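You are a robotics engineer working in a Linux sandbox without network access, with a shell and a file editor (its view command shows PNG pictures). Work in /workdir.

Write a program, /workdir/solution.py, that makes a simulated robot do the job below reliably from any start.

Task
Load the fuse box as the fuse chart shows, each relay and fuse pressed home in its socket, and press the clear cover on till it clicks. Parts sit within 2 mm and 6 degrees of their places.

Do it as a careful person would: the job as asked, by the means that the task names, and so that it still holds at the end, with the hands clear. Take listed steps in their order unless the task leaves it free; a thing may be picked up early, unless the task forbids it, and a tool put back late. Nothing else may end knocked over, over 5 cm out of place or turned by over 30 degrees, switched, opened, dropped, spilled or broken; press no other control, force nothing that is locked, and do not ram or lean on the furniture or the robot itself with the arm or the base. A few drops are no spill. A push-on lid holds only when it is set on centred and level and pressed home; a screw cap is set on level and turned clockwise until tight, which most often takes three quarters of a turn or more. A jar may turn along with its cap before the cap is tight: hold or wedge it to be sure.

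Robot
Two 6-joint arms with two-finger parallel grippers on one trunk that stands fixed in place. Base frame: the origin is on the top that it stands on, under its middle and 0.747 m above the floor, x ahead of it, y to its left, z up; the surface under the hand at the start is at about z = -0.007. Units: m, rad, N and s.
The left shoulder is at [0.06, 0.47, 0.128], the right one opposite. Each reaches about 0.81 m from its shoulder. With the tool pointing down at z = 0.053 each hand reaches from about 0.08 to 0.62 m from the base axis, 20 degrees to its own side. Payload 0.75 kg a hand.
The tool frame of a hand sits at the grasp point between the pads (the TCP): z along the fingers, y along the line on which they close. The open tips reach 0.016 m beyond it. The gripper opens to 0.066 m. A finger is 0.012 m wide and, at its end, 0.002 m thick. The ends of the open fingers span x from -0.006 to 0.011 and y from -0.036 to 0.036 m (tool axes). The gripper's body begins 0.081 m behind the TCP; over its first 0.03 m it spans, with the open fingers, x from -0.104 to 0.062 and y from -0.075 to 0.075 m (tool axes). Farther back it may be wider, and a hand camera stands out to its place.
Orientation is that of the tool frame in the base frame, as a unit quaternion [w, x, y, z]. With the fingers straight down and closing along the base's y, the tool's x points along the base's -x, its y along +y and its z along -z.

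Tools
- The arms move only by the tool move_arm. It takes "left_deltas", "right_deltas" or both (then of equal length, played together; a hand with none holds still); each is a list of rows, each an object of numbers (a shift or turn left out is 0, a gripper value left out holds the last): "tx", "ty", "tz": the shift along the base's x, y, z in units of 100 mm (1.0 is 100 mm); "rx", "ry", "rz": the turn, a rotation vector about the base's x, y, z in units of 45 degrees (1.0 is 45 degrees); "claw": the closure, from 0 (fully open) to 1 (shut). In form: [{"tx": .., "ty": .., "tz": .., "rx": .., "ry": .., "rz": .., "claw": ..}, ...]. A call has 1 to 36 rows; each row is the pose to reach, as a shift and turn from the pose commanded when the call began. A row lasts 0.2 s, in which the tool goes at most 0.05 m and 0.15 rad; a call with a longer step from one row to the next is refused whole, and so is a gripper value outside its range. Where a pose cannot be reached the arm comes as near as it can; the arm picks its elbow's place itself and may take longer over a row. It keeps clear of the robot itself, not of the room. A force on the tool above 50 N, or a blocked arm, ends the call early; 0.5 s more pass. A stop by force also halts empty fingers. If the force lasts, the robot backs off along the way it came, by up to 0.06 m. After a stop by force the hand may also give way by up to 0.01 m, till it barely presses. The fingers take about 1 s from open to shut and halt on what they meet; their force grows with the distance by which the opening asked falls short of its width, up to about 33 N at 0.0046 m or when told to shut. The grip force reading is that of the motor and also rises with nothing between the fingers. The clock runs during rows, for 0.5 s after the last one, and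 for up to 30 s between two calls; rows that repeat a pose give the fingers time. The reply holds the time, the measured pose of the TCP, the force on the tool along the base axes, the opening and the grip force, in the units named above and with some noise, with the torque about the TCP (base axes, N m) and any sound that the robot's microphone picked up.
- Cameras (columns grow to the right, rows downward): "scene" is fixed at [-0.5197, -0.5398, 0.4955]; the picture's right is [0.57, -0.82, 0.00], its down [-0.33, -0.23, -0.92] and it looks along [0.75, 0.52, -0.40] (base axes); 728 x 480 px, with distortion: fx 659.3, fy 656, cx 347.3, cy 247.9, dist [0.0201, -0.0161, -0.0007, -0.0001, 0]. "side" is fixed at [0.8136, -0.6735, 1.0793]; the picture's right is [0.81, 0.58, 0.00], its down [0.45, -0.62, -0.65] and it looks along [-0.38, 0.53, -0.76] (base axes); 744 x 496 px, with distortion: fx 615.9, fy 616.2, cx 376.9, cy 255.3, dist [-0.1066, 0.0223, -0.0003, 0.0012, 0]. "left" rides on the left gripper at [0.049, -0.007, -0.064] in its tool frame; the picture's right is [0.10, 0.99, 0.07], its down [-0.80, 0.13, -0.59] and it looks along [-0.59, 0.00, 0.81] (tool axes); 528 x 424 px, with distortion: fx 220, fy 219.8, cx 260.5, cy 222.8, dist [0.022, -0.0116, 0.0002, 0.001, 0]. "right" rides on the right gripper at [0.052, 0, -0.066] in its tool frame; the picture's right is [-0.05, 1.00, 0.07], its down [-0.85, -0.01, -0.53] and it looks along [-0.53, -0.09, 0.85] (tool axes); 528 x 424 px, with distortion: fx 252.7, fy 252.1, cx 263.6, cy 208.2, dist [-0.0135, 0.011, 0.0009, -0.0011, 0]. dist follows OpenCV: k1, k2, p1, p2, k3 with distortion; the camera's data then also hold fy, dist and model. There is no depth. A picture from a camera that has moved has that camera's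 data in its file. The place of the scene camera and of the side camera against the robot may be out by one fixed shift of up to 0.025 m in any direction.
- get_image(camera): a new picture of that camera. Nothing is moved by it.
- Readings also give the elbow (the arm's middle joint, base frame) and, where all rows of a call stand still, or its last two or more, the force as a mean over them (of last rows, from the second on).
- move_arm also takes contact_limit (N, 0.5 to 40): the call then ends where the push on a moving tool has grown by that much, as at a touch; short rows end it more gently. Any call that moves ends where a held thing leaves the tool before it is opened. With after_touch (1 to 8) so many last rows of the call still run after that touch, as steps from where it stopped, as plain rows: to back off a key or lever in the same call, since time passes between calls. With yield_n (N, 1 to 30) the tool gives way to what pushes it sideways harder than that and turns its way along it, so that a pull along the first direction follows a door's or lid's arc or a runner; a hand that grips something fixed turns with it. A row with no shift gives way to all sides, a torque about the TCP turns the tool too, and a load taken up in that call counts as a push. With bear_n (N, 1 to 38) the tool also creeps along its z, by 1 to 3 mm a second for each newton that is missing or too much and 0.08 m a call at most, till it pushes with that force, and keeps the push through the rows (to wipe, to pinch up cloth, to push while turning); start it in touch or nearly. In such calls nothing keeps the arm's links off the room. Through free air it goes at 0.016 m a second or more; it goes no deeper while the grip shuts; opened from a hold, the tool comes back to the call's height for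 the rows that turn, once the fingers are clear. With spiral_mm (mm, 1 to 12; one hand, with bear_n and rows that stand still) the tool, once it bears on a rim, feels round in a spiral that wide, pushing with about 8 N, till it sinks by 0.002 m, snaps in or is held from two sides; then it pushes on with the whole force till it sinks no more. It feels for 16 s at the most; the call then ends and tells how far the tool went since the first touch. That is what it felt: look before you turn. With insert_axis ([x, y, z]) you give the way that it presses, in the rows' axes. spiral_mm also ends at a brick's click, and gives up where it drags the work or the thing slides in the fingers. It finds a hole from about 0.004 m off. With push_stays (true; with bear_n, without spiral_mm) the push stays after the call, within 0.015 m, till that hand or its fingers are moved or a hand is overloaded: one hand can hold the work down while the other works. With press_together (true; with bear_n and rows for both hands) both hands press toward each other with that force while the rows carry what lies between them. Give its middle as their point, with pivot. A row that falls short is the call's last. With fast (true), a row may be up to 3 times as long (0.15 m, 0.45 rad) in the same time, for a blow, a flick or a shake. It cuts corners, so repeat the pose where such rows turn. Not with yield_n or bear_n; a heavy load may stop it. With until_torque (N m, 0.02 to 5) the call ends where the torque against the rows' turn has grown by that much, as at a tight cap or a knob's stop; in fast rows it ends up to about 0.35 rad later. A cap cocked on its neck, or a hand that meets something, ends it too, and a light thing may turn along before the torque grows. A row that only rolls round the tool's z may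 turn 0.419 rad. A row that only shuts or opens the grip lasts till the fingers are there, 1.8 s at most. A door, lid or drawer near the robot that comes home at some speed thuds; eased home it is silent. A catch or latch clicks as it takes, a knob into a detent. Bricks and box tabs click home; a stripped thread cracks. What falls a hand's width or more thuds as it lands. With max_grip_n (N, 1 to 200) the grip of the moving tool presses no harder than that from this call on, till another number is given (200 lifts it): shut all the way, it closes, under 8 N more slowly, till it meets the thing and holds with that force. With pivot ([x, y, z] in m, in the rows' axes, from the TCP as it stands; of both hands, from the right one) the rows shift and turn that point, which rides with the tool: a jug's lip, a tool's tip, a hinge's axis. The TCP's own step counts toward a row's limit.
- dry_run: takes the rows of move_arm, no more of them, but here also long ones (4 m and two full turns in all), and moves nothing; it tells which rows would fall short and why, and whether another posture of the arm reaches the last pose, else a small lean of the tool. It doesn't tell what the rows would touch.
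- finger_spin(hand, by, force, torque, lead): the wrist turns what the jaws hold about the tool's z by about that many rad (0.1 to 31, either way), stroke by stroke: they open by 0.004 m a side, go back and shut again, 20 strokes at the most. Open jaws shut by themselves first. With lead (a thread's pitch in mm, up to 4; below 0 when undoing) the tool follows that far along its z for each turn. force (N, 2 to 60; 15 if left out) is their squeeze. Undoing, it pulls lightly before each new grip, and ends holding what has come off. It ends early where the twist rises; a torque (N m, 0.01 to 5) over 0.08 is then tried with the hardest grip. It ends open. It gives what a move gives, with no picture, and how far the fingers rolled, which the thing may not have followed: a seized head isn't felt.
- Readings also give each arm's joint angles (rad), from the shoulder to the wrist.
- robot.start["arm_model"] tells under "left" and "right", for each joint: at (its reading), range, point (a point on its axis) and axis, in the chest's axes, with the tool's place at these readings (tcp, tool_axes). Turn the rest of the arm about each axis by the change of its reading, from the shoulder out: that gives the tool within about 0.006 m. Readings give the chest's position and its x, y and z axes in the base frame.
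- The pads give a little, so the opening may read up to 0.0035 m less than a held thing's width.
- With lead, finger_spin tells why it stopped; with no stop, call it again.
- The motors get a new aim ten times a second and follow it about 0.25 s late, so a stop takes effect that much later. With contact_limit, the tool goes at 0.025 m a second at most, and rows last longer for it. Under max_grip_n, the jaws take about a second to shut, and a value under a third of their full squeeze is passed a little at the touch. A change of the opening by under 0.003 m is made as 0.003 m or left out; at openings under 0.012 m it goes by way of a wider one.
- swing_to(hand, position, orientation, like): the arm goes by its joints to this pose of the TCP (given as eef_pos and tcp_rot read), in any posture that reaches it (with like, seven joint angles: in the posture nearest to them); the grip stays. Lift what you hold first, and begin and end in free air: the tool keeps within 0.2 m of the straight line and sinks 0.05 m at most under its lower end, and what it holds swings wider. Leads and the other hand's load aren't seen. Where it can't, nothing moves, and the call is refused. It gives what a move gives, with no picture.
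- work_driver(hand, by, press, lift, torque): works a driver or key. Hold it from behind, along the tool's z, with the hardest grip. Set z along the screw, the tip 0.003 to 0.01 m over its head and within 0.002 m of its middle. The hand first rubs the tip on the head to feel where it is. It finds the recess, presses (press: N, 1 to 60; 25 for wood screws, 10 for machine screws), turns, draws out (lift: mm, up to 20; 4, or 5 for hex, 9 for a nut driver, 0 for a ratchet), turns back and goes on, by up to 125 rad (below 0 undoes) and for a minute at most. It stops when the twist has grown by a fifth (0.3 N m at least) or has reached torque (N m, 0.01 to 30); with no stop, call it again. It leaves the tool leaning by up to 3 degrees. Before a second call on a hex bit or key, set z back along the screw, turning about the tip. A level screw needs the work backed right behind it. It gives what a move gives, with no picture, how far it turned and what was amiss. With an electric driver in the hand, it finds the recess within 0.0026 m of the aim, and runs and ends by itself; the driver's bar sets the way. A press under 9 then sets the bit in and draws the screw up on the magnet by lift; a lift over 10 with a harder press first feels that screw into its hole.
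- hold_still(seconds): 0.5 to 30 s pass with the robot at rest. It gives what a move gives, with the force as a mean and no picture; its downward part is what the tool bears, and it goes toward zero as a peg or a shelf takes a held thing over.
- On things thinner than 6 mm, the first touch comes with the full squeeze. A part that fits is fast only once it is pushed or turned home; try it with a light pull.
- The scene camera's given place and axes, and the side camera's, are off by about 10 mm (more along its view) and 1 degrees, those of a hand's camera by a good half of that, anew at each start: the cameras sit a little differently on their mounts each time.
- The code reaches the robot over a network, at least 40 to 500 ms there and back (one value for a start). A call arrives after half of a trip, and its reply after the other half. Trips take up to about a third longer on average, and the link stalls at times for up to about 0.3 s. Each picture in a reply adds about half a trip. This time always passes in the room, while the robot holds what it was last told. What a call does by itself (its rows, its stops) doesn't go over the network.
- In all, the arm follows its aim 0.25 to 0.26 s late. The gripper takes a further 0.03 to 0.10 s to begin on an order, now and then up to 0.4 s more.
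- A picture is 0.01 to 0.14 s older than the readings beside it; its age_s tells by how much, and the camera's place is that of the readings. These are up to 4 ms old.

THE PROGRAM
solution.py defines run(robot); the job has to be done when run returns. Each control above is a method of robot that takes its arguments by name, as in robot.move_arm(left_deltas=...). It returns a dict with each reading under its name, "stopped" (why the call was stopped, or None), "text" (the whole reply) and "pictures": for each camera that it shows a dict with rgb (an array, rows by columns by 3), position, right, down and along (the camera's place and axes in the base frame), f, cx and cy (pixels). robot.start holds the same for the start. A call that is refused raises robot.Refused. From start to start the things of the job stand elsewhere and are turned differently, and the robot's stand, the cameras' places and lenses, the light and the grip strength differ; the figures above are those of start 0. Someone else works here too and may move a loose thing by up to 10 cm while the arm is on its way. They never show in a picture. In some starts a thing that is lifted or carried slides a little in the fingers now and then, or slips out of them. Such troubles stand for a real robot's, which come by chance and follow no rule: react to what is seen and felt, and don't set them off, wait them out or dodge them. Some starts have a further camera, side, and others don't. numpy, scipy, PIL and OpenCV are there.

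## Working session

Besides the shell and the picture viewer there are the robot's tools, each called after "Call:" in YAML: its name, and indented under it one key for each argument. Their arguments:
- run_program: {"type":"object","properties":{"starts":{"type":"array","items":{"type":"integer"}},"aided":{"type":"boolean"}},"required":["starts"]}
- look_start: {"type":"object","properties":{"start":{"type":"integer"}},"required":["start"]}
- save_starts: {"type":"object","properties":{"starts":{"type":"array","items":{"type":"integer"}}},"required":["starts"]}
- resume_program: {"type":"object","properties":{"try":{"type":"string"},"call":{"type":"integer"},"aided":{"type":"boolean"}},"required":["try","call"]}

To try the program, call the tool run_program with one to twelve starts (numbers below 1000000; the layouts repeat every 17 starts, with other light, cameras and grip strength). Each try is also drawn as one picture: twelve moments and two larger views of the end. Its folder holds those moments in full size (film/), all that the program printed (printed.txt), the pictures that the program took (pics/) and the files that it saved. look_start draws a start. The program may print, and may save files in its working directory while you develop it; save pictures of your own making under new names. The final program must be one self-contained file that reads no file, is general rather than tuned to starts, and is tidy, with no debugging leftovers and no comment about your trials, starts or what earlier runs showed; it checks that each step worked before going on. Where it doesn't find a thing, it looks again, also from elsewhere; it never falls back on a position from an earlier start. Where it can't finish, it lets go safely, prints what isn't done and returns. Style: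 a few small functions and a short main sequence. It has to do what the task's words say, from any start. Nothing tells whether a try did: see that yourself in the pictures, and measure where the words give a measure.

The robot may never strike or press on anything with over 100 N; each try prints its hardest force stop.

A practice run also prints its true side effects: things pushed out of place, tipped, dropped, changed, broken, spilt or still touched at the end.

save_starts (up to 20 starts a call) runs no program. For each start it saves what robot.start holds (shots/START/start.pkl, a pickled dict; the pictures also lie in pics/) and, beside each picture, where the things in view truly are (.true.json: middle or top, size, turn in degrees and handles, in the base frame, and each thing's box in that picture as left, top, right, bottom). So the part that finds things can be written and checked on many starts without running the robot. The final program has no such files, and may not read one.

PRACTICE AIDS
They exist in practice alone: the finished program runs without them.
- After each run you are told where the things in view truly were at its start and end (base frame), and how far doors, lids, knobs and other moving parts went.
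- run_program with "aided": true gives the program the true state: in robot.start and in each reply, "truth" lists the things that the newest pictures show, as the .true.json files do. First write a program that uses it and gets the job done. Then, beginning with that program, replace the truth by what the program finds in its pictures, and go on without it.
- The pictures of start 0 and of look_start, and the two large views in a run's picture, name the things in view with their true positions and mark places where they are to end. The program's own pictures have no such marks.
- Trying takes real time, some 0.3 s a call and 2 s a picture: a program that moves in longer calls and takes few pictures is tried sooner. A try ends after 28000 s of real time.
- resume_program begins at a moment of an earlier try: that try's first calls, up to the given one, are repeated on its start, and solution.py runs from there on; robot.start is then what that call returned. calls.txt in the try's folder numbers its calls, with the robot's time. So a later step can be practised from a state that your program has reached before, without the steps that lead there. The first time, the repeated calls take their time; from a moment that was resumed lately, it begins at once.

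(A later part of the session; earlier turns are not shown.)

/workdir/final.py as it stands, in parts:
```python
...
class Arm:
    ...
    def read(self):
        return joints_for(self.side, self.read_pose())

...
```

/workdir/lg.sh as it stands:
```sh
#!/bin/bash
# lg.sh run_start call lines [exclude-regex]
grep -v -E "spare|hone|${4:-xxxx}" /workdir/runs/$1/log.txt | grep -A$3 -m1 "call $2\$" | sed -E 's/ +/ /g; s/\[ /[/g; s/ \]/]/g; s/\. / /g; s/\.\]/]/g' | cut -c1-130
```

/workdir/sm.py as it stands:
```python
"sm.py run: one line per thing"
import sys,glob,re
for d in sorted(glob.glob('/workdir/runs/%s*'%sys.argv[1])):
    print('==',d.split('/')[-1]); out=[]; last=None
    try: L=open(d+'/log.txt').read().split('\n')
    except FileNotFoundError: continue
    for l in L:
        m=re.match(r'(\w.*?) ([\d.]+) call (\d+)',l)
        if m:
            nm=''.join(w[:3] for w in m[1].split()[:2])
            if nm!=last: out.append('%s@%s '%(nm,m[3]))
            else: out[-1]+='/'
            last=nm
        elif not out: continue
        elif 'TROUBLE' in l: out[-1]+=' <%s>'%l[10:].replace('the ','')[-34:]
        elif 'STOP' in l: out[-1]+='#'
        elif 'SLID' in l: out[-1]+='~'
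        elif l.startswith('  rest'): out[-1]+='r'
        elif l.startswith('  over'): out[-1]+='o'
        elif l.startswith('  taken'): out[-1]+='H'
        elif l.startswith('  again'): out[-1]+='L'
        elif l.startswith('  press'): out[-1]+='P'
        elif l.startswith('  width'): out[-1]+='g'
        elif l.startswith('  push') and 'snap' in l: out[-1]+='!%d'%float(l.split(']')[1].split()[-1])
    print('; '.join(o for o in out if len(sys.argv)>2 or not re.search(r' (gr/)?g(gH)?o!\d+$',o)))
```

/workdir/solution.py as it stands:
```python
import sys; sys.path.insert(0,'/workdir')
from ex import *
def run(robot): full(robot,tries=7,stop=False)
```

```bash
cd /workdir && cat src/h_do.py
```

```text
# ---------------------------------------------------------------- looking round

SURVEY = [(0.08, 0.3), (0, 0.18), (0.11, 0.1), (0.29, 0.07), (0.49, 0.07), (0.49, 0.24), (0.29, 0.23), (0.2, 0.38),
          (0.32, 0.43), (0.48, 0.4), (0.42, 0.55), (0.24, 0.56)]
# Bearing and lean of the camera, its distance and the wrist's roll for the pictures that calibrate an arm.
BOX_VIEWS = [(0, 0, 0.2, -140), (180, 35, 0.24, -90), (90, 30, 0.24, -50), (0, 15, 0.22, 0), (180, 45, 0.26, 0),
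             (-90, 30, 0.24, 20), (0, 0, 0.2, 70), (180, 30, 0.3, 110), (0, 0, 0.24, 140)]


def park(space, arm):
    if norm((arm.place() - parked(arm))[:3, 3]) > 0.05:
        space.travel(arm, parked(arm))


def survey(space, arm, wish=Z):
    """Pictures of the arm's half of the table, as far as there is room to take them."""
    views = []
    for x, y in SURVEY:
        with suppress(Trouble):
            views.append(space.look(arm, np.array([x, y * arm.side, 0]), 0.27, wish))
    return views


def find_box(space, arm):
    for x, y in ((0.3, 0), (0.22, 0.08), (0.38, -0.08)):
        T, points = search_box(space.look(arm, np.array([x, y, 0]), 0.33, roll=arm.side))
        if len(points) > 250:
            return pose(T[:3, 3] * (1, 1, 0), Z * heading(T[:, 0]))
    raise Trouble("the fuse box was not found")


def set_up(arms):
    """Calibrates both arms on the box and finds what is on the table."""
    space, views, box = Space(unseen_heights()), {}, None
    for arm, other in zip(arms, arms[::-1]):
        arm.other = other
        arm.reset()
    for arm in arms:
        park(space, arm.other)
        views[arm] = survey(space, arm)
        box = find_box(space, arm) if box is None else box
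        for bearing, lean, distance, roll in BOX_VIEWS:
            wish = slant(heading(box[:3, 3] - shoulder(arm.side)) + np.radians(bearing), np.radians(lean))
            views[arm].append(space.look(arm, box[:3, 3] + 0.04 * Z, distance, wish, np.radians(roll)))
    bench = Bench(arms, *calibrate(arms, sum(views.values(), []), box))
    for arm in arms:
        calibrate_roll(arm, views[arm])
        balance_colours(arm, views[arm], bench.box.T, bench.scale)
    bench.take_stock(sum(views.values(), []))
    return bench


def look_again(bench):
    """Looks the table over anew, each time from another side."""
    bench.rounds += 1
    log('  again')  # DEV
    space, views = Space(np.maximum(bench.fixed, bench.table + 0.09)), []
    for arm in bench.arms:
        park(space, arm.other)
        views += survey(space, arm, slant(2.4 * (bench.rounds - 1), 0.3))
    bench.take_stock(views)


def examine(bench, part):
    """Finds a part's pose from close by, from sides where nothing is in the way; gives its tone."""
    arm, space, centre, views, fits = bench.nearest(part.T), bench.space(), carry(part.T, part.centre), [], []
    park(space, arm.other)
    others = bench.space(part)
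    ways = [way for way in SLANTS if others.gap(centre + way * np.arange(6, 120, 3)[:, None] * MM, 4) > 0] or SLANTS
    out = heading(centre - shoulder(arm.side)) + 0.3 * bench.whim()
    for bearing in (1.6, -1.6, 3.1, 0):
        views.append(space.look(arm, centre, 0.14, slant(out + bearing, 0.45), ways=ways))
        if len(views) > 1:
            fits.append(fit_part(part, views, centre, bench.ground, part.T))
            T, sure = fits[-1]; log('  examine', sure, (T - part.T)[:3, 3] * 1e3, T[2, :3] * 100, 'z', (carry(T, part.centre)[2] - bench.table - part.size[1] / 2) * 1e3)  # DEV
            if not 0.1 < fits[-1][1] < 0.65:
                break
    T, sure = fits[np.argmax([sure + 0.05 * more_views for more_views, (_, sure) in enumerate(fits)])]
    snap('examine', views, part, T)  # DEV
    tone = part.tone_in(views, T)
    nearest = min((other for other in bench.parts if other.looks == part.looks), key=lambda other: abs(other.tone - tone))
    if sure < 0.38 or part.compared and nearest.colour != part.colour:
        bench.doubted.append((part.name, centre))
        bench.stale = True
        raise Trouble(f"the {part.name} is not where it was seen")
    part.T = T
    return tone


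def compare_colours(bench, kin):
    """Tells red, orange, tan and yellow fuses apart by seeing all of them from close by."""
    found = sorted(((examine(bench, part), part.T) for part in kin), key=lambda seen: seen[0])
    log('  tones', [round(f[0]) for f in found])  # DEV
    for part, (tone, T) in zip(sorted(kin, key=lambda part: part.tone), found):
        part.tone, part.T, part.compared = tone, T, True


def examine_cover(bench, arm):
    cover, space = bench.cover, bench.space()
    park(space, arm.other)
    out = heading(cover.T[:3, 3] - shoulder(arm.side))
    views = [space.look(arm, cover.T[:3, 3], 0.3, slant(out + bearing, 0.3), roll) for bearing, roll in ((1.6, -1), (3.1, 0), (-1.6, 1))]
    T, share = bench.settle(cover, views, cover.T)
    snap('examine', views, cover, T)  # DEV
    if share < 0.4:
        bench.stale = True
        raise Trouble("the cover is not where it was seen")
    cover.T = cover.rest = T


def height_in_socket(bench, part, views):
    """How far the pictures show a part to stand above its seat; infinite if it is not upright in its socket."""
    seat = bench.box.T @ part.socket
    guesses = [raised(seat, height) for height in np.linspace(0, part.blade, 4)]
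    T, sure = best_fit(part, views, guesses, (MM, MM, 0.002, 0.05, 0.05, 0.03))
    off = inv(seat) @ T
    log('  seat', part.name, sure, off[:3, 3] * 1e3, np.degrees(turn_of(off)), truly(views[0].arm, part, seat)); snap('seat', views, part, T)  # DEV
    return off[2, 3] if sure > 0.25 and norm(off[:2, 3]) < 0.002 and off[2, 2] > 0.97 else np.inf


def look_at_box(bench, place):
    space, arm = bench.space(), bench.nearest(pose(place))
    park(space, arm.other)
    views = [space.look(arm, place, 0.17, slant(heading(-bench.box.T[:, 1]) + bearing, 0.7)) for bearing in (-0.7, 0.7, 3)]
    bench.track_box(views)
    return views


# ---------------------------------------------------------------- handling things

def take_hold(arm, thing, T, view):
    """Notes that an arm holds a thing which has about this pose, squared between the pads."""
    held = inv(arm.place()) @ T
    axis = abs(held[1, :3]).argmax()
    arm.held = nudged(held, np.r_[0, 0, 0, np.cross(held[:3, axis], Y * np.sign(held[1, axis]))])
    ends = carry(arm.held, thing.corners)[..., 1]
    arm.held[1, 3] -= (ends.min() + ends.max()) / 2
    arm.load, arm.last_seen, thing.T = thing, view, None


def check_hold(arm, pushed=False):
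    """Looks whether the held thing has slid in the fingers, and gives the picture.

    That only shows a shift across the line of sight, which is taken for a slide the way that the thing hung or was pushed.
    """
    thing, view = arm.load, arm.look()
    first = arm.last_seen or view
    tool = arm.place(first.q)
    across = unit(np.cross(Y, carry(arm.held, thing.centre) - arm.mount[:3, 3]))
    shift, match = shift_between(first, view, thing, tool @ arm.held, tool[:3, :3] @ across)
    snap('first', [first], thing, tool @ arm.held)  # DEV
    if abs(shift) > 0.6 * MM:
        ways = -unit(np.linspace(tool[2, :3], arm.place()[2, :3], 7)) * (-1 if pushed else 1)
        slide = min((way * shift / (way @ across) for way in ways), key=lambda s: abs(norm(s) - 0.0035) + 0.006 * (s @ ways[3] < 0))
        arm.held = pose(slide if 1.1 * MM < abs(shift) and norm(slide) < 0.012 else across * shift) @ arm.held
    arm.last_seen = view
    log('  hold', float(match), shift * 1e3, 'SLID' * int(abs(shift) > 0.6 * MM), truly(arm, thing, arm.place() @ arm.held)); snap('hold', [view], thing, arm.place() @ arm.held)  # DEV
    if arm.width() < 0.002 or match < 0.35:
        raise Trouble(f"the {thing.name} is no longer held as it was")
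    return view


def sight_held(giver, view, others):
    """The pose of a held part, by the holding hand's picture and at last by the other hand's alone."""
    guesses = [giver.place() @ giver.held @ pose(shift) for shift in lattice((0, -4, -4), (0, 4, 4), 4) * MM]
    T, sure = best_fit(giver.load, [view, *others], guesses, (0.002,) * 3 + (0.01,) * 3)
    D = inv(giver.place() @ giver.held) @ T; T2, s2 = refine_pose(giver.load, others, T, (0.0007,) * 3 + (0.005,) * 3); log('  both', sure, D[:3, 3] * 1e3, s2, (inv(T) @ T2)[:3, 3] * 1e3, truly(giver, giver.load, T2)); snap('both', [view, *others], giver.load, T2)  # DEV
    if sure < 0.3:
        raise Trouble(f"the {giver.load.name} is no longer held as it was")
    return refine_pose(giver.load, others, T, (0.0007,) * 3 + (0.005,) * 3)[0]


def pinch(arm, thing, T, grip):
    """Brings the open fingers round a thing that has this pose, and shuts them on it."""
    opening = arm.width()
    arm.hone(T @ grip.T, (1.2, 1.2, 0.8))
    log('  down', (arm.place() - T @ grip.T)[:3, 3] * 1e3, arm.reading('contact_force'))  # DEV
    if (arm.place() - T @ grip.T)[2, 3] > min(1.2 * thing.halves[1, 1], 0.005):
        raise Trouble(f"the fingers did not get round the {thing.name}")
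    arm.grip(0)
    log('  width', (arm.width() - grip.width) * 1e3, float(arm.reading('gripper_force')))  # DEV
    if not -0.004 - thing.blade * (grip.axis == 2) < arm.width() - grip.width < 0.002:
        arm.grip(opening)
        raise Trouble(f"the {thing.name} did not sit right in the fingers")


def draw_out(bench, arm):
    """Lifts a part that stood upright, and rocks it for as long as a rack that it sticks in comes along."""
    start, blade = arm.place(), arm.load.blade
    for axis in (Y, X, Z) * 2:
        arm.glide(raised(start, blade + 0.002), 0.2)
        view, T = arm.look(), arm.place() @ arm.held
        arm.glide(raised(start, blade + 0.012), 0.2)
        if not rides_along(view, arm.look(), bench.space().maps[0]):
            return
        bench.stale = True
        path = [arm.solve(raised(T, 0.004) @ spin(axis, angle) @ inv(arm.held)) for angle in (0.12, -0.12) * 5 + (0,)]
        arm.play([q + arm.sag(q) for q in path], 0.7)
    arm.glide(start)
    let_go(arm, 0.01)
    raise Trouble("a part sticks in its rack")


def grasp(bench, thing, arm, grip, opening):
    """Comes down on a thing, pinches it and lifts it."""
    space, T = bench.space(thing), thing.T @ grip.T
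    park(bench.space(), arm.other)
    bench.space().travel(arm, space.above(arm, raised(T, 0.01), finger_points(opening)), opening)
    up = way_out(T) - way_out(T) @ T[:3, 1] * T[:3, 1]
    hover = pose(up / up[2] * (carry(thing.T, thing.corners)[..., 2].max() + 0.003 - carry(T, TIP)[2]))
    arm.hone(hover @ T, (1, 1, 3))
    view, hidden = arm.look(), space.hides(thing, T @ arm.mount)
    now, share = refine_pose(thing, [] if hidden else [view], thing.T, (0.0005,) * 3 + (0.003,) * 3, (5, 3, 2))
    log('  hover', share, likeness(thing, [view], now), (now - thing.T)[:3, 3] * 1e3, (arm.place() - hover @ T)[:3, 3] * 1e3, 'hidden' * int(hidden)); snap('hover', [view], thing, now)  # DEV
    if not hidden and share + likeness(thing, [view], now) / 4 < 0.2:
        raise Trouble(f"the {thing.name} has moved")
    bench.stale = True
    pinch(arm, thing, now, grip)
    bench.stale = False
    take_hold(arm, thing, now, None if hidden else arm.look())
    if thing is not bench.cover and now[2, 2] > 0.9:
        draw_out(bench, arm)
    arm.glide(space.above(arm, arm.place(), front_points(arm)), 0.4)
    check_hold(arm)


def let_go(arm, spare):
    arm.relax()
    arm.load.T, arm.load = arm.place() @ arm.held, None
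    arm.grip(arm.width() + spare)


def take_over(taker, giver, grip, hover):
    """Comes onto the part that the other hand holds out and pinches it; that hand lets go, and both see how it then sits."""
    part, views = giver.load, [taker.look(giver)]
    taker.glide(giver.place() @ giver.held @ hover)
    T, before = sight_held(giver, giver.last_seen, views + [taker.look(giver)]), giver.place()
    taker.hone(T @ hover, (1, 1, 3))
    pinch(taker, part, T, grip)
    take_hold(taker, part, giver.place() @ inv(before) @ T, None)
    giver.load = None
    giver.grip(giver.width() + 0.014)
    giver.glide(giver.place() @ pose(-Z * 0.035))
    taker.last_seen = taker.look(giver)
    held, sure = fit_between_pads(taker, [giver.look(taker), taker.last_seen])
    D = inv(taker.held) @ held; log('  taken', sure, D[:3, 3] * 1e3, np.degrees(norm(turn_of(D)))); snap('taken', [taker.last_seen], part, taker.place() @ held)  # DEV
    if sure > 0.3 and norm((held - taker.held)[:3, 3]) > 1.8 * MM:
        taker.held = held


def hand_over(bench, giver):
    """Passes the held part to the other hand if that is the better way; gives the arm that holds the part then."""
    part, taker, ways = giver.load, giver.other, Ways(bench, giver.load)
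    cost, grip = next(ways.by_other_hand(giver, giver.held, giver.width()), (np.inf, None))
    if cost >= ways.as_held(giver) or (T := choose_meeting(bench, giver, grip)) is None:
        return giver
    ways.space.travel(giver, T @ inv(giver.held))
    check_hold(giver)
    T, space = giver.place() @ giver.held, ways.space.beside(giver)
    grip = next((grip for _, grip in ways.by_other_hand(giver, giver.held, giver.width())
                 if all(taker.reaches(T @ raised(grip.T, up)) for up in (0, 0.07))), None)
    if grip is None:
        return giver
    log('  meet', T[:3, 3] * 1e3, np.arccos(T[2, 2]), grip.cost, np.degrees(np.arccos(giver.held[2, :3] @ grip.T[:3, 2])))  # DEV
    hover = raised(grip.T, part.size[2] + 0.003 - carry(grip.T, TIP)[2])
    away = {giver: giver.place() @ pose(-Z * 0.075), taker: T @ raised(hover, 0.06)}
    space.travel(taker, away[taker], grip.width + 0.012)
    try:
        take_over(taker, giver, grip, hover)
    finally:
        free = taker if taker.load is None else giver
        free.glide(away[free], 0.5)
        park(bench.space().beside(free.other), free)
    return taker


def set_down(bench, arm):
    space = bench.space()
    T = bench.cover.rest @ inv(arm.held) if arm.load is bench.cover else choose_rest(bench, arm)
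    above = space.above(arm, T, front_points(arm))
    log('  rest', T[:3, 3] * 1e3)  # DEV
    space.travel(arm, above)
    arm.glide(raised(T, -MM))
    let_go(arm, 0.014)
    arm.glide(above, 0.5)


def bear_down(arm, T, least, most):
    """Lowers the tool through a pose and presses harder and harder until it clicks; gives how deep it got.

    It gives up where a firm push leaves it short of the least depth, or where it sinks beyond the most.
    """
    arm.heard = ""
    with suppress(Trouble):
        arm.dip((arm.place() - T)[2, 3] + 0.004)
        for push in (11, 20, 28, 35, 41, 46):
            depth, force = (T - arm.place())[2, 3], arm.reading("contact_force")
            log('  push', push, (arm.place() - T)[:3, 3] * 1e3, arm.reading('contact_force'))  # DEV
            if arm.clicked() or push > 25 and depth < least or depth > most or norm(force) > 40:
                break
            arm.glide(raised(T, -depth - 0.004), 0.2, push)
        log('  push', push, (arm.place() - T)[:3, 3] * 1e3, arm.reading('contact_force'), arm.heard)  # DEV
    arm.relax()
    return (T - arm.place())[2, 3]


def seen_in_slots(bench, arm):
    part = arm.load
    with suppress(Trouble):
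        box = bench.track_box([check_hold(arm, pushed=True)], 0.012)
        off = (inv(box @ part.socket) @ arm.place() @ arm.held)[:3, 3]
        log('  rim', off * 1e3, truly(arm, part, raised(box @ part.socket, part.blade)), truly(arm, bench.box, box))  # DEV
        return norm(off[:2]) < 0.0025 and -0.003 < off[2] < part.blade - 0.004
    return False


def sticks(bench, arm):
    """Draws the held thing up a little, and lowers it again if the box comes along."""
    start, view = arm.place(), arm.look()
    arm.glide(raised(start, 0.01), 0.2)
    if not rides_along(view, arm.look(), bench.space().maps[0]):
        return False
    arm.glide(start, 0.2)
    return True


def insert(bench, arm, turn):
    """Sets the held thing into its place, and lets go once it has clicked or stands in its slots."""
    thing, space = arm.load, bench.space()

    def tool_at(box, height):
        return raised(box @ thing.socket @ turn, thing.blade + height) @ inv(arm.held)

    above = space.above(arm, tool_at(bench.box.T, 0), front_points(arm))
    space.travel(arm, above)
    views = [check_hold(arm)]
    box = bench.track_box(views)
    for _ in range(4):
        arm.glide(tool_at(box, 0.008), 0.4)
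        box, views = bench.track_box([check_hold(arm), *views], 0.0045), []
        T = tool_at(box @ pose(np.r_[bench.whim(), bench.whim(), 0] * 0.4 * MM), 0)
        arm.hone(arm.place(arm.swung(arm.solve(T), 0.004)), (0.6, 0.6, 3))
        D = inv(box @ thing.socket @ turn) @ arm.place() @ arm.held; log('  over', D[:3, 3] * 1e3 - Z * thing.blade * 1e3, np.degrees(turn_of(D)), truly(arm, bench.box, box))  # DEV
        depth = bear_down(arm, T, thing.blade / 2 - 0.003, thing.blade + 0.003)
        thing.home, slid = arm.clicked(), depth > thing.blade + 0.002
        thing.seated = thing.home or thing is not bench.cover and not slid and seen_in_slots(bench, arm) or sticks(bench, arm)
        if thing.seated:
            let_go(arm, 0.008 if "fuse" in thing.name else 0.005)
            return arm.glide(above, 0.4)
        if slid:
            arm.held = inv(raised(T, -depth)) @ T @ arm.held
            break
    raise Trouble(f"the {thing.name} did not go into its place")


def press(bench, part):
    """Presses with the shut fingertips across the head of a part that stands in its socket."""
    space, seat = bench.space(), bench.box.T @ part.socket
    for lean, roll, arm in product(np.radians(sorted(range(-40, 41, 8), key=abs)), (np.pi / 2, -np.pi / 2), bench.arms):
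        T = seat @ pose(Z * part.size[2], Y * lean) @ spin(Z, roll) @ DOWN @ pose(-TIP)
        if space.admits(arm, T) and arm.reaches(raised(T, 0.05), 0.15):
            park(space, arm.other)
            space.travel(arm, raised(T, 0.05), 0)
            arm.hone(raised(T, part.blade / 2 + 0.005), (1, 1, 3))
            log('  press', arm.name, np.degrees(lean))  # DEV
            bear_down(arm, raised(T, part.blade), -0.003, part.blade + 0.004)
            part.home = arm.clicked()
            arm.glide(raised(T, 0.05), 0.4)
            break
    if not part.home:
        height = height_in_socket(bench, part, look_at_box(bench, carry(seat, part.centre)))
        part.home = height < 0.0012
        part.seated = part.home or height < part.blade - 0.0017 and bench.setbacks % 3 < 2


def back_off(bench):
    """Raises hands that are low, and sets down what they still hold."""
    for arm in bench.arms:
        if arm.width() < 0.002:
            arm.load = None
        space = bench.space()
        if space.clearance(arm, arm.read(), front_points(arm)) < 0.012:
            arm.glide(space.above(arm, arm.place(), front_points(arm)))
        if arm.load is not None:
            set_down(bench, arm)


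# ---------------------------------------------------------------- the job

TRIES = 10


@contextmanager
def troubles_told(robot):
    """Ends a step that has gone wrong, and tells why."""
    try:
        yield
    except (Trouble, robot.Refused, ValueError, cv2.error) as trouble:
        log('  TROUBLE', trouble if isinstance(trouble, Trouble) else 'BUG ' + __import__('traceback').format_exc())  # DEV
        print(f"A step failed: {str(trouble)[:70]}")


def load_part(bench, part):
    """Takes a part to its socket, or to a free spot if it needs another grip first."""
    kin = [other for other in bench.parts if other.looks == part.looks]
    if bench.stale or part.T is None or not part.compared and any(other.T is None for other in kin):
        return look_again(bench)
    if not part.compared:
        compare_colours(bench, kin)
    examine(bench, part)
    arm, grip, opening = choose_grip(bench, part)
    grasp(bench, part, arm, grip, opening)
    arm = hand_over(bench, arm)
    turn = seat_for(bench, bench.space(), arm, part, arm.held, 0)
    if turn is None or not bench.setbacks and DETOUR < Ways(bench, part).as_held(arm) < np.inf:
        set_down(bench, arm)
    else:
        insert(bench, arm, turn)


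def load_cover(bench, cover):
    if bench.stale or cover.T is None:
        return look_again(bench)
    examine_cover(bench, choose_cover_grip(bench)[0])
    arm, grip, turn = choose_cover_grip(bench)
    grasp(bench, cover, arm, grip, 0.03)
    insert(bench, arm, turn)


def bring_home(bench, thing, load):
    """Works at a thing until it has clicked home or is seen to be down."""
    for attempt in range(TRIES):
        if not thing.home:
            bench.setbacks = max(attempt - 1, 0)
            log(thing.name, bench.arms[0].robot.time, 'call', bench.arms[0].robot.n)  # DEV
            with troubles_told(bench.arms[0].robot):
                back_off(bench)
                (press if thing.seated else load)(bench, thing)


def finish(bench):
    """Lets go of what is held, takes both hands away and tells what is left undone."""
    with troubles_told(bench.arms[0].robot):
        back_off(bench)
    for arm in bench.arms:
        with troubles_told(arm.robot):
            park(bench.space(), arm)
    undone = [thing.name for thing in (*bench.parts, bench.cover) if not thing.home]
    print("Not done: " + ", ".join(undone) if undone else "The fuse box is loaded and its cover is on.")


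def run(robot):
    arms, bench = [Arm(robot, "left"), Arm(robot, "right")], None
    for _ in range(3):
        with troubles_told(robot):
            bench = bench or set_up(arms)
    if bench is None:
        return print("Not done: the whole job")
    for part in bench.parts * 2:
        bring_home(bench, part, load_part)
    if all(part.home for part in bench.parts):
        bring_home(bench, bench.cover, load_cover)
    finish(bench)
def snap(*what): pass  # DEV
def truly(*what): return ''  # DEV
```

Call:
run_program:
  starts: [48,37,46,52]
  aided: true

```text
start 48: the program ran to its end; ended at 1804 s after 1082 calls; force stops 0; side effects: none; picture: runs/043_start48/film.png
truly, at the start (base frame, m): fuse box middle [0.25, -0.071, 0.013], turned -81.0 degrees; power relay middle [0.312, 0.254, 0.01], turned 155.0 degrees; micro relay middle [0.367, 0.205, -0.002], turned -28.0 degrees; power relay middle [0.131, 0.27, 0.012], turned 160.0 degrees; micro relay middle [0.236, 0.304, 0.009], turned -92.0 degrees; power relay middle [0.189, 0.355, 0.002], turned 110.0 degrees; large blade fuse middle [0.053, 0.322, -0.005], turned -137.0 degrees; large blade fuse middle [0.106, 0.17, -0.005], turned 1.0 degrees; large blade fuse middle [0.373, 0.086, -0.005], turned 70.0 degrees; large blade fuse middle [0.087, -0.007, -0.005], turned -140.0 degrees; large blade fuse middle [0.375, -0.113, -0.005], turned -170.0 degrees; small blade fuse middle [0.206, -0.569, -0.007], turned 179.0 degrees; small blade fuse middle [0.229, -0.298, 0.003], turned -68.0 degrees; small blade fuse middle [0.141, -0.074, -0.007], turned -66.0 degrees; small blade fuse middle [0.05, -0.143, -0.007], turned -142.0 degrees; small blade fuse middle [0.217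, -0.387, 0.003], turned 57.0 degrees
truly, at the end (base frame, m): fuse box middle [0.249, -0.07, 0.013], turned -82.0 degrees; power relay middle [0.296, -0.063, 0.045], turned -82.0 degrees; power relay middle [0.284, 0.019, 0.045], turned -82.0 degrees; micro relay middle [0.302, -0.104, 0.044], turned -82.0 degrees; power relay middle [0.308, -0.145, 0.045], turned -82.0 degrees; large blade fuse middle [0.237, 0.012, 0.041], turned -82.0 degrees; large blade fuse middle [0.243, -0.029, 0.041], turned -82.0 degrees; large blade fuse middle [0.255, -0.111, 0.041], turned 98.0 degrees; large blade fuse middle [0.261, -0.152, 0.041], turned -82.0 degrees; small blade fuse middle [0.195, 0.008, 0.034], turned -82.0 degrees; small blade fuse middle [0.2, -0.025, 0.034], turned -82.0 degrees; small blade fuse middle [0.205, -0.059, 0.034], turned -82.0 degrees; small blade fuse middle [0.209, -0.093, 0.034], turned -82.0 degrees; small blade fuse middle [0.214, -0.127, 0.034], turned -82.0 degrees; small blade fuse middle [0.219, -0.161, 0.034], turned -82.0 degrees; fuse box cover middle [0.249, -0.07, 0.055], turned -82.0 degrees
calibration rms 0.13 26
roll [-0.6  0.3 -0.8] -2.8
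roll [0.4 0.1 0. ] 0.2
A step failed: the red small fuse did not sit right in the fingers
The fuse box is loaded and its cover is on.
time 1803.9

start 37: the program ran to its end; ended at 1582 s after 1033 calls; force stops 0; side effects: none; picture: runs/043_start37/film.png
truly, at the start (base frame, m): fuse box middle [0.278, -0.058, 0.013], turned -86.0 degrees; power relay middle [0.305, 0.102, 0.005], turned -30.0 degrees; micro relay middle [0.168, 0.149, 0.0], turned 83.0 degrees; power relay middle [0.228, 0.355, 0.003], turned 75.0 degrees; micro relay middle [0.42, 0.133, 0.0], turned -102.0 degrees; power relay middle [0.17, 0.1, 0.003], turned 148.0 degrees; large blade fuse middle [0.045, 0.273, -0.004], turned 60.0 degrees; large blade fuse middle [0.392, 0.198, -0.004], turned 83.0 degrees; large blade fuse middle [0.223, 0.093, -0.004], turned 43.0 degrees; large blade fuse middle [0.335, 0.416, -0.004], turned 161.0 degrees; large blade fuse middle [0.158, 0.017, -0.004], turned -41.0 degrees; small blade fuse middle [0.456, -0.124, -0.005], turned 99.0 degrees; small blade fuse middle [0.153, -0.19, -0.005], turned -168.0 degrees; small blade fuse middle [0.373, 0.033, -0.005], turned 66.0 degrees; small blade fuse middle [0.405, -0.143, -0.005], turned 1.0 degrees; small blade fuse middle [0.173, -0.064, -0.005], turned 86.0 degrees
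truly, at the end (base frame, m): fuse box middle [0.286, -0.054, 0.013], turned -85.0 degrees; power relay middle [0.334, -0.123, 0.041], turned -85.0 degrees; micro relay middle [0.324, -0.014, 0.04], turned -85.0 degrees; power relay middle [0.327, -0.05, 0.041], turned -85.0 degrees; micro relay middle [0.33, -0.087, 0.04], turned -85.0 degrees; power relay middle [0.32, 0.022, 0.041], turned 95.0 degrees; large blade fuse middle [0.279, 0.019, 0.037], turned -85.0 degrees; large blade fuse middle [0.282, -0.018, 0.037], turned -85.0 degrees; large blade fuse middle [0.286, -0.054, 0.037], turned -85.0 degrees; large blade fuse middle [0.289, -0.091, 0.037], turned -85.0 degrees; large blade fuse middle [0.293, -0.127, 0.037], turned -85.0 degrees; small blade fuse middle [0.255, -0.132, 0.031], turned 95.0 degrees; small blade fuse middle [0.244, -0.013, 0.031], turned -85.0 degrees; small blade fuse middle [0.247, -0.043, 0.031], turned -85.0 degrees; small blade fuse middle [0.25, -0.072, 0.031], turned -85.0 degrees; small blade fuse middle [0.253, -0.102, 0.031], turned 95.0 degrees
calibration rms 0.24 23
roll [-0.1 -0.1 -0.2] 3.1
roll [ 1.1 -0.4 -0.8] 2.2
The fuse box is loaded and its cover is on.
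time 1582.3

start 46: the program ran to its end; ended at 1725 s after 1226 calls; force stops 1, the hardest at 52 N; side effects: none; picture: runs/043_start46/film.png
truly, at the start (base frame, m): fuse box middle [0.243, 0.087, 0.02], turned -92.0 degrees; power relay middle [0.485, 0.404, 0.009], turned -163.0 degrees; micro relay middle [0.475, 0.32, 0.006], turned 39.0 degrees; power relay middle [0.219, 0.286, 0.009], turned -22.0 degrees; micro relay middle [0.503, 0.221, 0.006], turned -118.0 degrees; power relay middle [0.41, 0.466, 0.009], turned 22.0 degrees; large blade fuse middle [0.509, 0.127, 0.002], turned -159.0 degrees; large blade fuse middle [0.389, 0.334, 0.018], turned -120.0 degrees; large blade fuse middle [0.295, 0.427, 0.012], turned 86.0 degrees; large blade fuse middle [0.308, 0.309, 0.026], turned 176.0 degrees; large blade fuse middle [0.178, 0.281, 0.002], turned 70.0 degrees; small blade fuse middle [0.519, 0.014, 0.001], turned -1.0 degrees; small blade fuse middle [0.485, -0.195, 0.001], turned 21.0 degrees; small blade fuse middle [0.238, -0.2, 0.011], turned -149.0 degrees; small blade fuse middle [0.388, 0.044, 0.001], turned -104.0 degrees; small blade fuse middle [0.451, 0.021, 0.001], turned -123.0 degrees
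truly, at the end (base frame, m): fuse box middle [0.244, 0.096, 0.02], turned -91.0 degrees; power relay middle [0.289, 0.173, 0.05], turned -91.0 degrees; micro relay middle [0.288, 0.134, 0.049], turned -91.0 degrees; power relay middle [0.288, 0.095, 0.05], turned -91.0 degrees; micro relay middle [0.288, 0.057, 0.049], turned -91.0 degrees; power relay middle [0.287, 0.018, 0.049], turned -91.0 degrees; large blade fuse middle [0.245, 0.174, 0.046], turned -91.0 degrees; large blade fuse middle [0.244, 0.135, 0.046], turned -91.0 degrees; large blade fuse middle [0.244, 0.096, 0.046], turned 89.0 degrees; large blade fuse middle [0.244, 0.057, 0.046], turned -91.0 degrees; large blade fuse middle [0.243, 0.018, 0.046], turned -91.0 degrees; small blade fuse middle [0.203, 0.017, 0.039], turned 89.0 degrees; small blade fuse middle [0.205, 0.144, 0.039], turned -91.0 degrees; small blade fuse middle [0.204, 0.112, 0.039], turned -91.0 degrees; small blade fuse middle [0.204, 0.08, 0.039], turned 89.0 degrees; small blade fuse middle [0.204, 0.048, 0.039], turned -91.0 degrees
calibration rms 0.21 25
roll [-0.6 -0.  -0.5] 2.4
roll [-0.1  0.4  0.1] -1.7
A step failed: the green small fuse did not go into its place
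A step failed: the green small fuse did not go into its place
A step failed: the blue small fuse did not go into its place
A step failed: the tan small fuse did not sit right in the fingers
A step failed: the red small fuse did not go into its place
The fuse box is loaded and its cover is on.
time 1724.6

start 52: the program ran to its end; ended at 1495 s after 1032 calls; force stops 0; side effects: none; picture: runs/043_start52/film.png
truly, at the start (base frame, m): fuse box middle [0.269, -0.03, 0.017], turned -81.0 degrees; power relay middle [0.187, 0.103, 0.007], turned -59.0 degrees; micro relay middle [0.441, 0.146, 0.004], turned -162.0 degrees; power relay middle [0.229, 0.337, 0.01], turned -133.0 degrees; micro relay middle [0.348, 0.209, 0.013], turned 120.0 degrees; power relay middle [0.454, 0.009, 0.007], turned 43.0 degrees; large blade fuse middle [0.317, 0.334, 0.01], turned -30.0 degrees; large blade fuse middle [0.221, 0.184, 0.01], turned -81.0 degrees; large blade fuse middle [0.186, 0.25, 0.005], turned -99.0 degrees; large blade fuse middle [0.317, 0.132, 0.01], turned 128.0 degrees; large blade fuse middle [0.414, 0.247, 0.001], turned 26.0 degrees; small blade fuse middle [0.077, -0.335, -0.001], turned -101.0 degrees; small blade fuse middle [0.24, -0.357, 0.009], turned 2.0 degrees; small blade fuse middle [0.313, -0.272, -0.001], turned 9.0 degrees; small blade fuse middle [0.37, -0.054, -0.001], turned -162.0 degrees; small blade fuse middle [0.261, -0.191, -0.001], turned -51.0 degrees
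truly, at the end (base frame, m): fuse box middle [0.267, -0.028, 0.017], turned -82.0 degrees; power relay middle [0.307, -0.022, 0.045], turned -82.0 degrees; micro relay middle [0.302, 0.014, 0.045], turned -82.0 degrees; power relay middle [0.318, -0.095, 0.045], turned -82.0 degrees; micro relay middle [0.313, -0.058, 0.045], turned -82.0 degrees; power relay middle [0.297, 0.05, 0.045], turned -82.0 degrees; large blade fuse middle [0.256, 0.044, 0.042], turned -82.0 degrees; large blade fuse middle [0.261, 0.008, 0.042], turned -82.0 degrees; large blade fuse middle [0.267, -0.028, 0.042], turned -82.0 degrees; large blade fuse middle [0.272, -0.064, 0.042], turned -82.0 degrees; large blade fuse middle [0.277, -0.101, 0.042], turned -82.0 degrees; small blade fuse middle [0.219, 0.041, 0.036], turned -82.0 degrees; small blade fuse middle [0.223, 0.011, 0.035], turned -82.0 degrees; small blade fuse middle [0.227, -0.018, 0.035], turned -82.0 degrees; small blade fuse middle [0.232, -0.048, 0.035], turned 98.0 degrees; small blade fuse middle [0.236, -0.078, 0.035], turned -82.0 degrees
calibration rms 0.14 24
roll [ 0.2 -0.3 -0.4] 2.6
roll [ 0.1 -0.  -0.5] 2.9
A step failed: the fingers did not get round the green small fuse
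The fuse box is loaded and its cover is on.
time 1495.4
```

View /workdir/runs/043_start46/film.png

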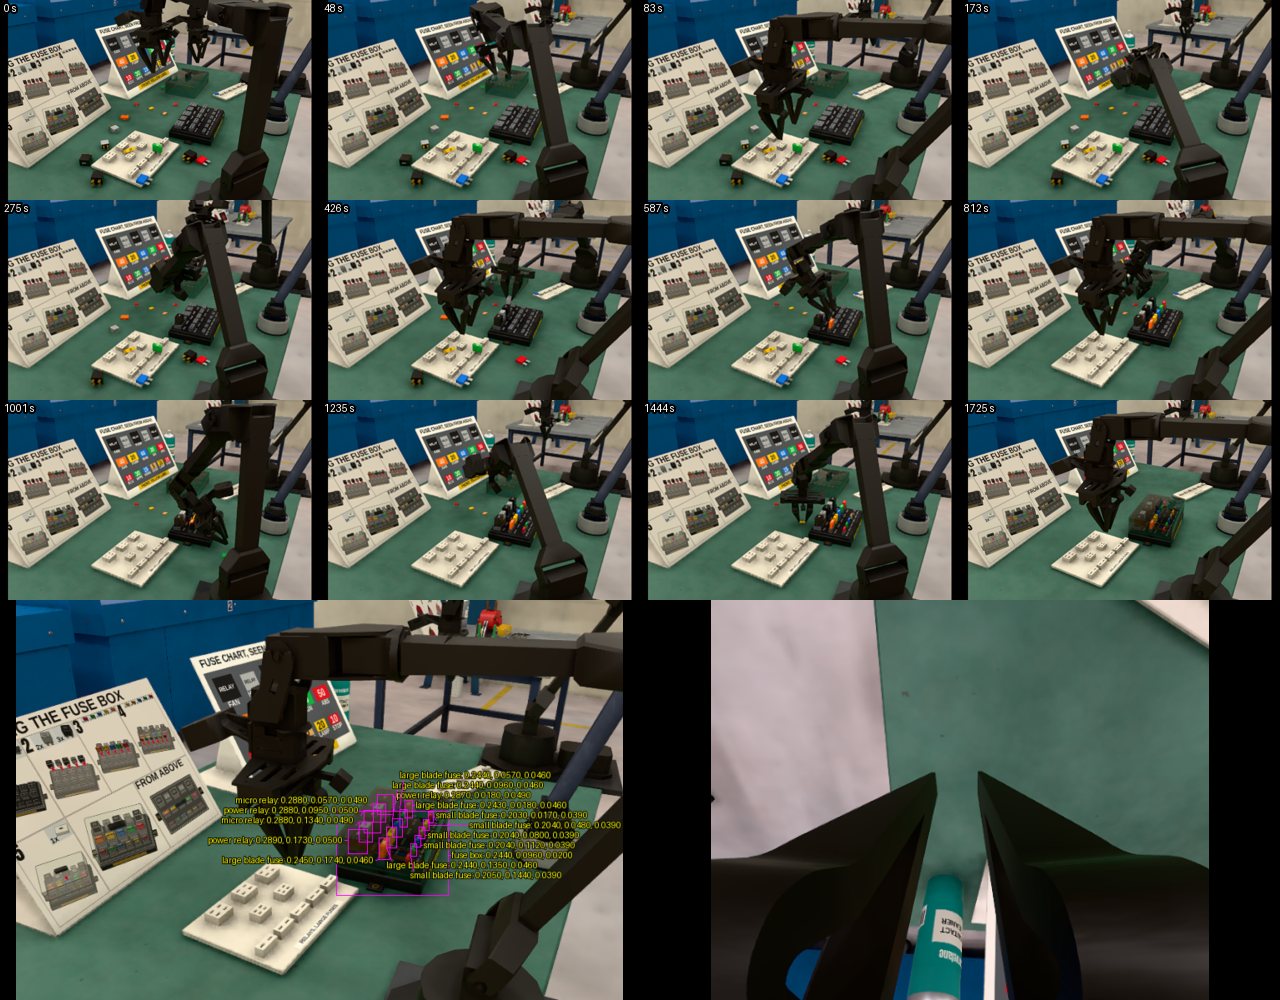

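```bash
cd /workdir; python sm.py 043 2>&1 | tail -60
```

```text
== 043_start37
gremic@276 ggHoo!27; yelsma@855 ggHoooo!24
== 043_start46
oralar@361 go#; gresma@632 ggHo <all fuse did not go into its place>/rgo <all fuse did not go into its place>/rggHo!10; blusma@804 ggHo <all fuse did not go into its place>/rggHo!16; tansma@922 gg < fuse did not sit right in fingers>/rggHo!22; redsma@1075 ggHo <all fuse did not go into its place>/rggHo!19
== 043_start48
yellar@462 g~gHo!28; redsma@970 gg < fuse did not sit right in fingers>/rggHo!31
== 043_start52
gresma@704  <did not get round green small fuse>/L/ggHo!29
```

```bash
cd /workdir && ./lg.sh 043_start46 632 75 hone | cut -c1-150
```

```text
green small fuse 900.7 call 632
 examine 0.83 [1 -0.1 -0.3] [0 100 0] z 3.36
 grip right axis 0 cost 6.18 1.11 lean 10.0 B 7.0
 hover 0.77 1.01 [-0.5 0.5 0.1] [-0.3 -0.3 -1.6] 
 down [1 -0.5 0.3] [4.4 2.2 8.3]
 width -1.14 27.2
 hold 0.9 0.0 | true [3 -4 -1] tilt 90/90
 hold 0.63 0.0 | true [-1 0 -1] tilt 14/14
 meet [273.6 -49.4 120.4] 0.25 2.82 79.87
 both 0.5 [0.1 -0.3 -0.5] 0.5 [0 -0 0.1] | true [-1 -1 -1] tilt 14/14
 down [-0.4 0.5 -0.4] [1 -2.3 2.5]
 width -1.11 27.2
 taken 0.4 [0.7 -0.1 -0.9] 0.62
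 hold 0.84 0.0 | true [0 0 -2] tilt 1/0
 box [0.6 0.2 0.1] -0.25 0.63 214
 hold 0.86 0.0 | true [1 0 -1] tilt 1/1
 box [0.1 -0.1 0.3] 0.07 0.57 348
 over [-0.1 0.6 4] [0.4 -0.4 -0.1] | box [1 -2 0]
 push 11 [0.4 0.7 1] [-2.1 5.1 9.7]
 push 20 [0.7 -0.1 0.7] [-1.8 2.4 29.2]
 push 28 [0.6 -0.8 -0.9] [0.5 1.2 30.2]
 push 35 [0.5 -1 -3.1] [2 -0.5 32.7]
 push 41 [-0.3 -0.3 -9.6] [2.4 -1.7 36.2]
 push 41 [-0.3 -0.3 -9.6] [2.4 -1.7 36.2] 
 rides 0.34 0.97
 TROUBLE the green small fuse did not go into its place
green small fuse 976.1 call 685
dry
dry
dry
dry
dry
dry
dry
dry
dry
 rest [138.7 234.3 17.1]
 examine 0.68 [-12.1 -2.3 -5.4] [-0.2 93.7 34.8] z 3.5
 grip left axis 0 cost 2.0 -0.17 lean 44.62 B 11.0
 hover 0.4 0.35 [-0 -0.5 -0.1] [0.4 0.5 1] 
 down [-0.1 -0.8 0.8] [0.6 -1.7 -2.6]
 width -1.44 27.0
 hold 0.9 0.0 | true [-1 -2 -2] tilt 90/70
 hold 0.61 -0.25 | true [0 -1 -1] tilt 21/0
 box [-1.2 -0.3 0] 0.46 0.54 235
 hold 0.91 0.0 | true [1 -2 -1] tilt 21/0
 box [-0 -0.1 0.1] 0.07 0.58 490
 over [1 0.8 5.1] [0.3 -0.5 -0.2] | box [0 0 0]
 push 11 [0.7 0.2 -0.7] [-3.9 6.5 6]
 push 20 [-1.7 0.1 -1.3] [0 -1.7 12.3]
 push 28 [-5.3 0.2 -8.4] [-0.8 -3.6 21]
 push 35 [-1.7 -1.3 -10.1] [-5.6 3.1 33.9]
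 push 35 [-1.7 -1.3 -10.1] [-5.6 3.1 33.9] 
 rides 0.56 0.88
 TROUBLE the green small fuse did not go into its place
green small fuse 1033.5 call 733
 rest [93.2 113.9 15.7]
 examine 0.88 [5.5 -3 -1.9] [-0 100 0] z 1.9
dry
dry
dry
dry
dry
dry
dry
dry
dry
dry
 grip left axis 0 cost 3.76 0.35 lean 30.0 A 11.0
 hover 0.33 0.6 [0.2 -0.2 -1] [-0.2 1.1 -0.1] 
 down [-0.7 0.9 1.5] [-1.5 5.2 7.3]
 width -1.14 27.1
 hold 0.9 0.0 | true [1 -1 0] tilt 90/90
 hold 0.82 0.0 | true [1 1 0] tilt 14/14
 meet [270.6 -47.5 166.8] 0.25 3.02 115.71
 both 0.48 [-0.1 -0.7 3.1] 0.51 [-0.1 -0.1 -0.3] | true [1 1 -3] tilt 14/14
```

```bash
cd /workdir && ./lg.sh 043_start46 361 28 hone | cut -c1-170
```

```text
orange large fuse 519.1 call 361
 examine 0.88 [0.2 -0.3 -0] [-0 100 0] z -0.74
 examine 0.52 [18.6 -11.7 -6.9] [12.2 88.5 44.9] z 18.55
 examine 0.53 [18.1 -10.4 -8] [3.5 81.7 57.5] z 18.79
 examine 0.57 [17.9 -10 -8.4] [2.1 80 60] z 18.73
 examine 0.86 [-0.1 -0.4 -0.1] [0 100 -0] z 0.2
 tones [13, 33, 65]
 examine 0.89 [-0 -0.2 -0.1] [0 100 -0] z -0.87
 grip left axis 0 cost 3.81 -0.23 lean 55.0 B 11.0
 hover 0.72 0.49 [0.3 -1 0.2] [-0.2 -0.4 -0.7] 
 down [0.7 -0.3 0.3] [-6.3 4.1 5]
 width -1.37 27.2
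 hold 0.91 0.0 | true [-1 0 2] tilt 89/89
 hold 0.78 0.25 | true [0 0 0] tilt 0/0
 box [-0.8 0.3 0.4] -0.01 0.66 240
 hold 0.97 0.0 | true [1 0 0] tilt 0/0
 box [-0 -0.1 0.2] 0.0 0.62 420
 over [0.4 0.1 4.2] [0.3 -0.6 -0] | box [0 0 0]
 push 11 [-0 0.4 -3.6] [-4.6 4.7 4.2]
 push 20 [-0.4 -0.2 -8.7] [1.6 -1.5 14.9]
 push 28 [-0.5 0 -11.2] [-2.6 5.3 32.2]
 STOP stopped in row 6 (left hand): the force on the tool passed its limit at 52 N (the readings are from after the stop); the com
yellow large fuse 587.1 call 409
 examine 0.61 [-0.1 0.1 0.1] [0.7 79.7 60.4] z 18.91
 examine 0.58 [-0.1 0 0.1] [0.6 80 60] z 18.8
 examine 0.58 [-0.1 0.1 0] [0.3 80 60] z 18.76
 grip left axis 0 cost 1.83 -0.17 lean 28.1 B 11.0
 hover 0.61 0.41 [0.4 -0.4 -0.2] [-0.9 0.6 1.2] 
 down [0.6 0 0.3] [-2.4 0.8 -2.6]
```

```bash
cd /workdir && ./lg.sh 043_start46 804 50 'hone\|dry' | cut -c1-150; echo; ./lg.sh 043_start46 1075 28 'hone\|dry' | cut -c1-150; cat pu.py
```

```text
blue small fuse 1123.1 call 804
 examine 0.9 [0.4 0.2 0.5] [-0 100 -0] z 11.11
 grip right axis 0 cost 2.86 1.14 lean 25.0 B 11.0
 hover 0.81 1.07 [0.6 -0.4 0.3] [0 -0.4 -2.2] 
 down [-0.5 -0.4 2.1] [-1.1 0.5 -0.5]
 width -1.44 26.8
 hold 0.9 0.0 | true [-2 -2 0] tilt 90/90
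 hold 0.8 0.25 | true [-1 2 0] tilt 15/14
 meet [169.5 -49.2 217.8] 0.25 1.5 115.64
 both 0.49 [-0 0.8 0.5] 0.6 [0.2 0 0] | true [-1 1 -1] tilt 15/14
 down [-0.2 -0.8 0.7] [1.3 -4.2 -1.1]
 width -1.11 27.0
 taken 0.35 [-1.1 -0.1 0.8] 1.66
 hold 0.86 0.0 | true [-3 0 1] tilt 1/0
 box [-0.9 0.8 0.4] 0.22 0.6 249
 hold 0.85 0.0 | true [-2 0 1] tilt 1/0
 box [0.3 -0 0.3] 0.01 0.51 447
 over [0.6 0.4 3.3] [0.3 -0.4 0.2] | box [1 0 0]
 push 11 [0.2 -0.4 -0.8] [-3.3 5.3 8.9]
 push 20 [0.1 -0.7 -1.1] [0 1.6 21.9]
 push 28 [-0 -0.4 -2] [-2.7 2.4 30.2]
 push 35 [-0.2 -0.3 -8.6] [2.7 -4.9 20.1]
 push 41 [-1.1 0.2 -10.2] [-0.6 2.1 44]
 push 41 [-1.1 0.2 -10.2] [-0.6 2.1 44] 
 rides 0.43 0.97
 TROUBLE the blue small fuse did not go into its place
blue small fuse 1191.2 call 856
dry
dry
dry
dry
dry
dry
 rest [140.2 236.4 17.1]
 examine 0.77 [-8.2 1.3 -5.6] [0 100 0] z 0.48
 grip left axis 0 cost 2.31 -0.36 lean 25.0 B 11.0
 hover 0.62 1.06 [-0.3 -0 0.2] [0.7 -0.6 -0.7] 
 down [0.9 -1.3 1] [-0.6 -3 11.5]
 width -1.44 27.2
 hold 0.95 0.0 | true [-1 -1 -1] tilt 90/90
 hold 0.92 0.0 | true [1 -1 -1] tilt 15/14
 meet [273.4 -48.9 170.9] 0.25 1.4 114.14
 both 0.57 [-0 -1.6 -0.5] 0.72 [0.2 -0 0.1] | true [1 1 0] tilt 15/15
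 down [-0.1 -0.3 -0.6] [-3.2 -10.1 -2.4]
 width -1.11 26.8
 taken 0.41 [0.6 -0.1 -3.8] 0.21
 hold 0.7 0.0 | true [-2 0 0] tilt 1/0
 box [0.2 -0.7 0.2] -0.03 0.69 413
 hold 0.78 0.0 | true [-2 0 1] tilt 0/0
 box [0.1 -0.1 0.2] 0.01 0.63 729
 over [0.5 -0.2 4.5] [0.3 -0.4 -0.3] | box [0 -1 0]

red small fuse 1505.2 call 1075
 examine 0.8 [0.2 -0.2 -0.5] [0 100 0] z -0.83
 grip left axis 0 cost 2.24 -0.28 lean 45.0 B 11.0
 hover 0.54 1.03 [0.2 0.4 0] [-0.1 0 -1.3] 
 down [0.3 -0.3 1] [3.8 -2.8 0.2]
 width -1.14 27.2
 hold 0.95 0.0 | true [1 1 -1] tilt 91/91
 hold 0.91 0.0 | true [1 0 0] tilt 15/14
 meet [318.8 -51.6 218] 0.25 1.5 135.12
 both 0.52 [0.2 -1.8 -0.5] 0.53 [-0.2 0.1 0.1] | true [1 2 0] tilt 15/15
 down [-0.7 0 0.3] [-1.9 -4.2 -0.9]
 width -0.81 27.2
 taken 0.26 [-1.9 -0.1 2.4] 0.36
 hold 0.86 0.0 | true [-4 1 3] tilt 1/0
 box [0.2 0.1 0.5] -0.13 0.69 372
 hold 0.93 0.0 | true [-4 1 4] tilt 0/0
 box [0.2 0.1 1] 0.06 0.61 633
 over [-1.1 0.9 4.3] [0.2 0.5 0.2] | box [0 0 -1]
 push 11 [0.7 0.4 -4] [-1.5 -8.9 -0.8]
 push 20 [0.5 0.7 -4.2] [1.8 1.9 8.6]
 push 28 [0.7 0.8 -4] [-1.5 -9.3 21.3]
 push 35 [0.2 -0.1 -9.6] [1 -0.7 25.8]
 push 35 [0.2 -0.1 -9.6] [1 -0.7 25.8] 
 rides 0.42 0.92
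 TROUBLE the red small fuse did not go into its place
red small fuse 1577.1 call 1126
 rest [229.4 -98.4 17.1]
 examine 0.48 [-12.6 2.4 -7.2] [14.7 80.5 57.5] z 2.66
 examine 0.75 [-13.9 2.8 -4.4] [1.5 96 28.1] z 3.62
"pu.py run...: pushes (depth:force) per attempt that did not click at once"
import sys,re,glob
for d in sorted(g for r in sys.argv[1].split(',') for g in glob.glob('runs/%s*'%r)):
    print('==',d); cur=[]; name=''
    L=open(d+'/log.txt').read().split('\n')
    for i,l in enumerate(L):
        if not l.startswith(' ') and 'call' in l: name=l[:3]+l.split()[1][:3]+'@'+l.split()[-1]
        if l.startswith('  width'): gf=l.split()[-1]
        if l.startswith('  hold'): tr=re.sub(' +',' ',l.split('|')[-1])
        if l.startswith('  over'): how='o'+re.sub(' +',' ',l[7:].split(']')[0])+']'+tr
        if l.startswith('  press'): how='P'
        if l.startswith('  push'):
            v=[float(x) for x in re.findall(r'-?\d+\.?\d*',l)]; cur.append('%.0f:%.0f'%(-v[3],v[6])); snap='snap' in l
        elif cur:
            if not snap or len(sys.argv)>2: print(name,gf,how,' '.join(cur[:-1]),'SNAP'*snap,'|',re.sub(' +',' ',l)[:44] if not snap else '')
            cur=[]
```

```bash
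cd /workdir && cp solution.py old/solution_dev.py && cp final.py solution.py && cp final.py old/final_043.py && python -c "import ast,sys;ast.parse(open('solution.py').read())" && grep -n "DEV\|log(\|snap(\|truly(\|open(" solution.py; python -m pyflakes solution.py 2>&1 | head; df -h /workdir | tail -1; du -sh runs
```

```text
python3.13: No module named pyflakes
/dev/vda        252G   19G   63G  23% /
15G	runs
```

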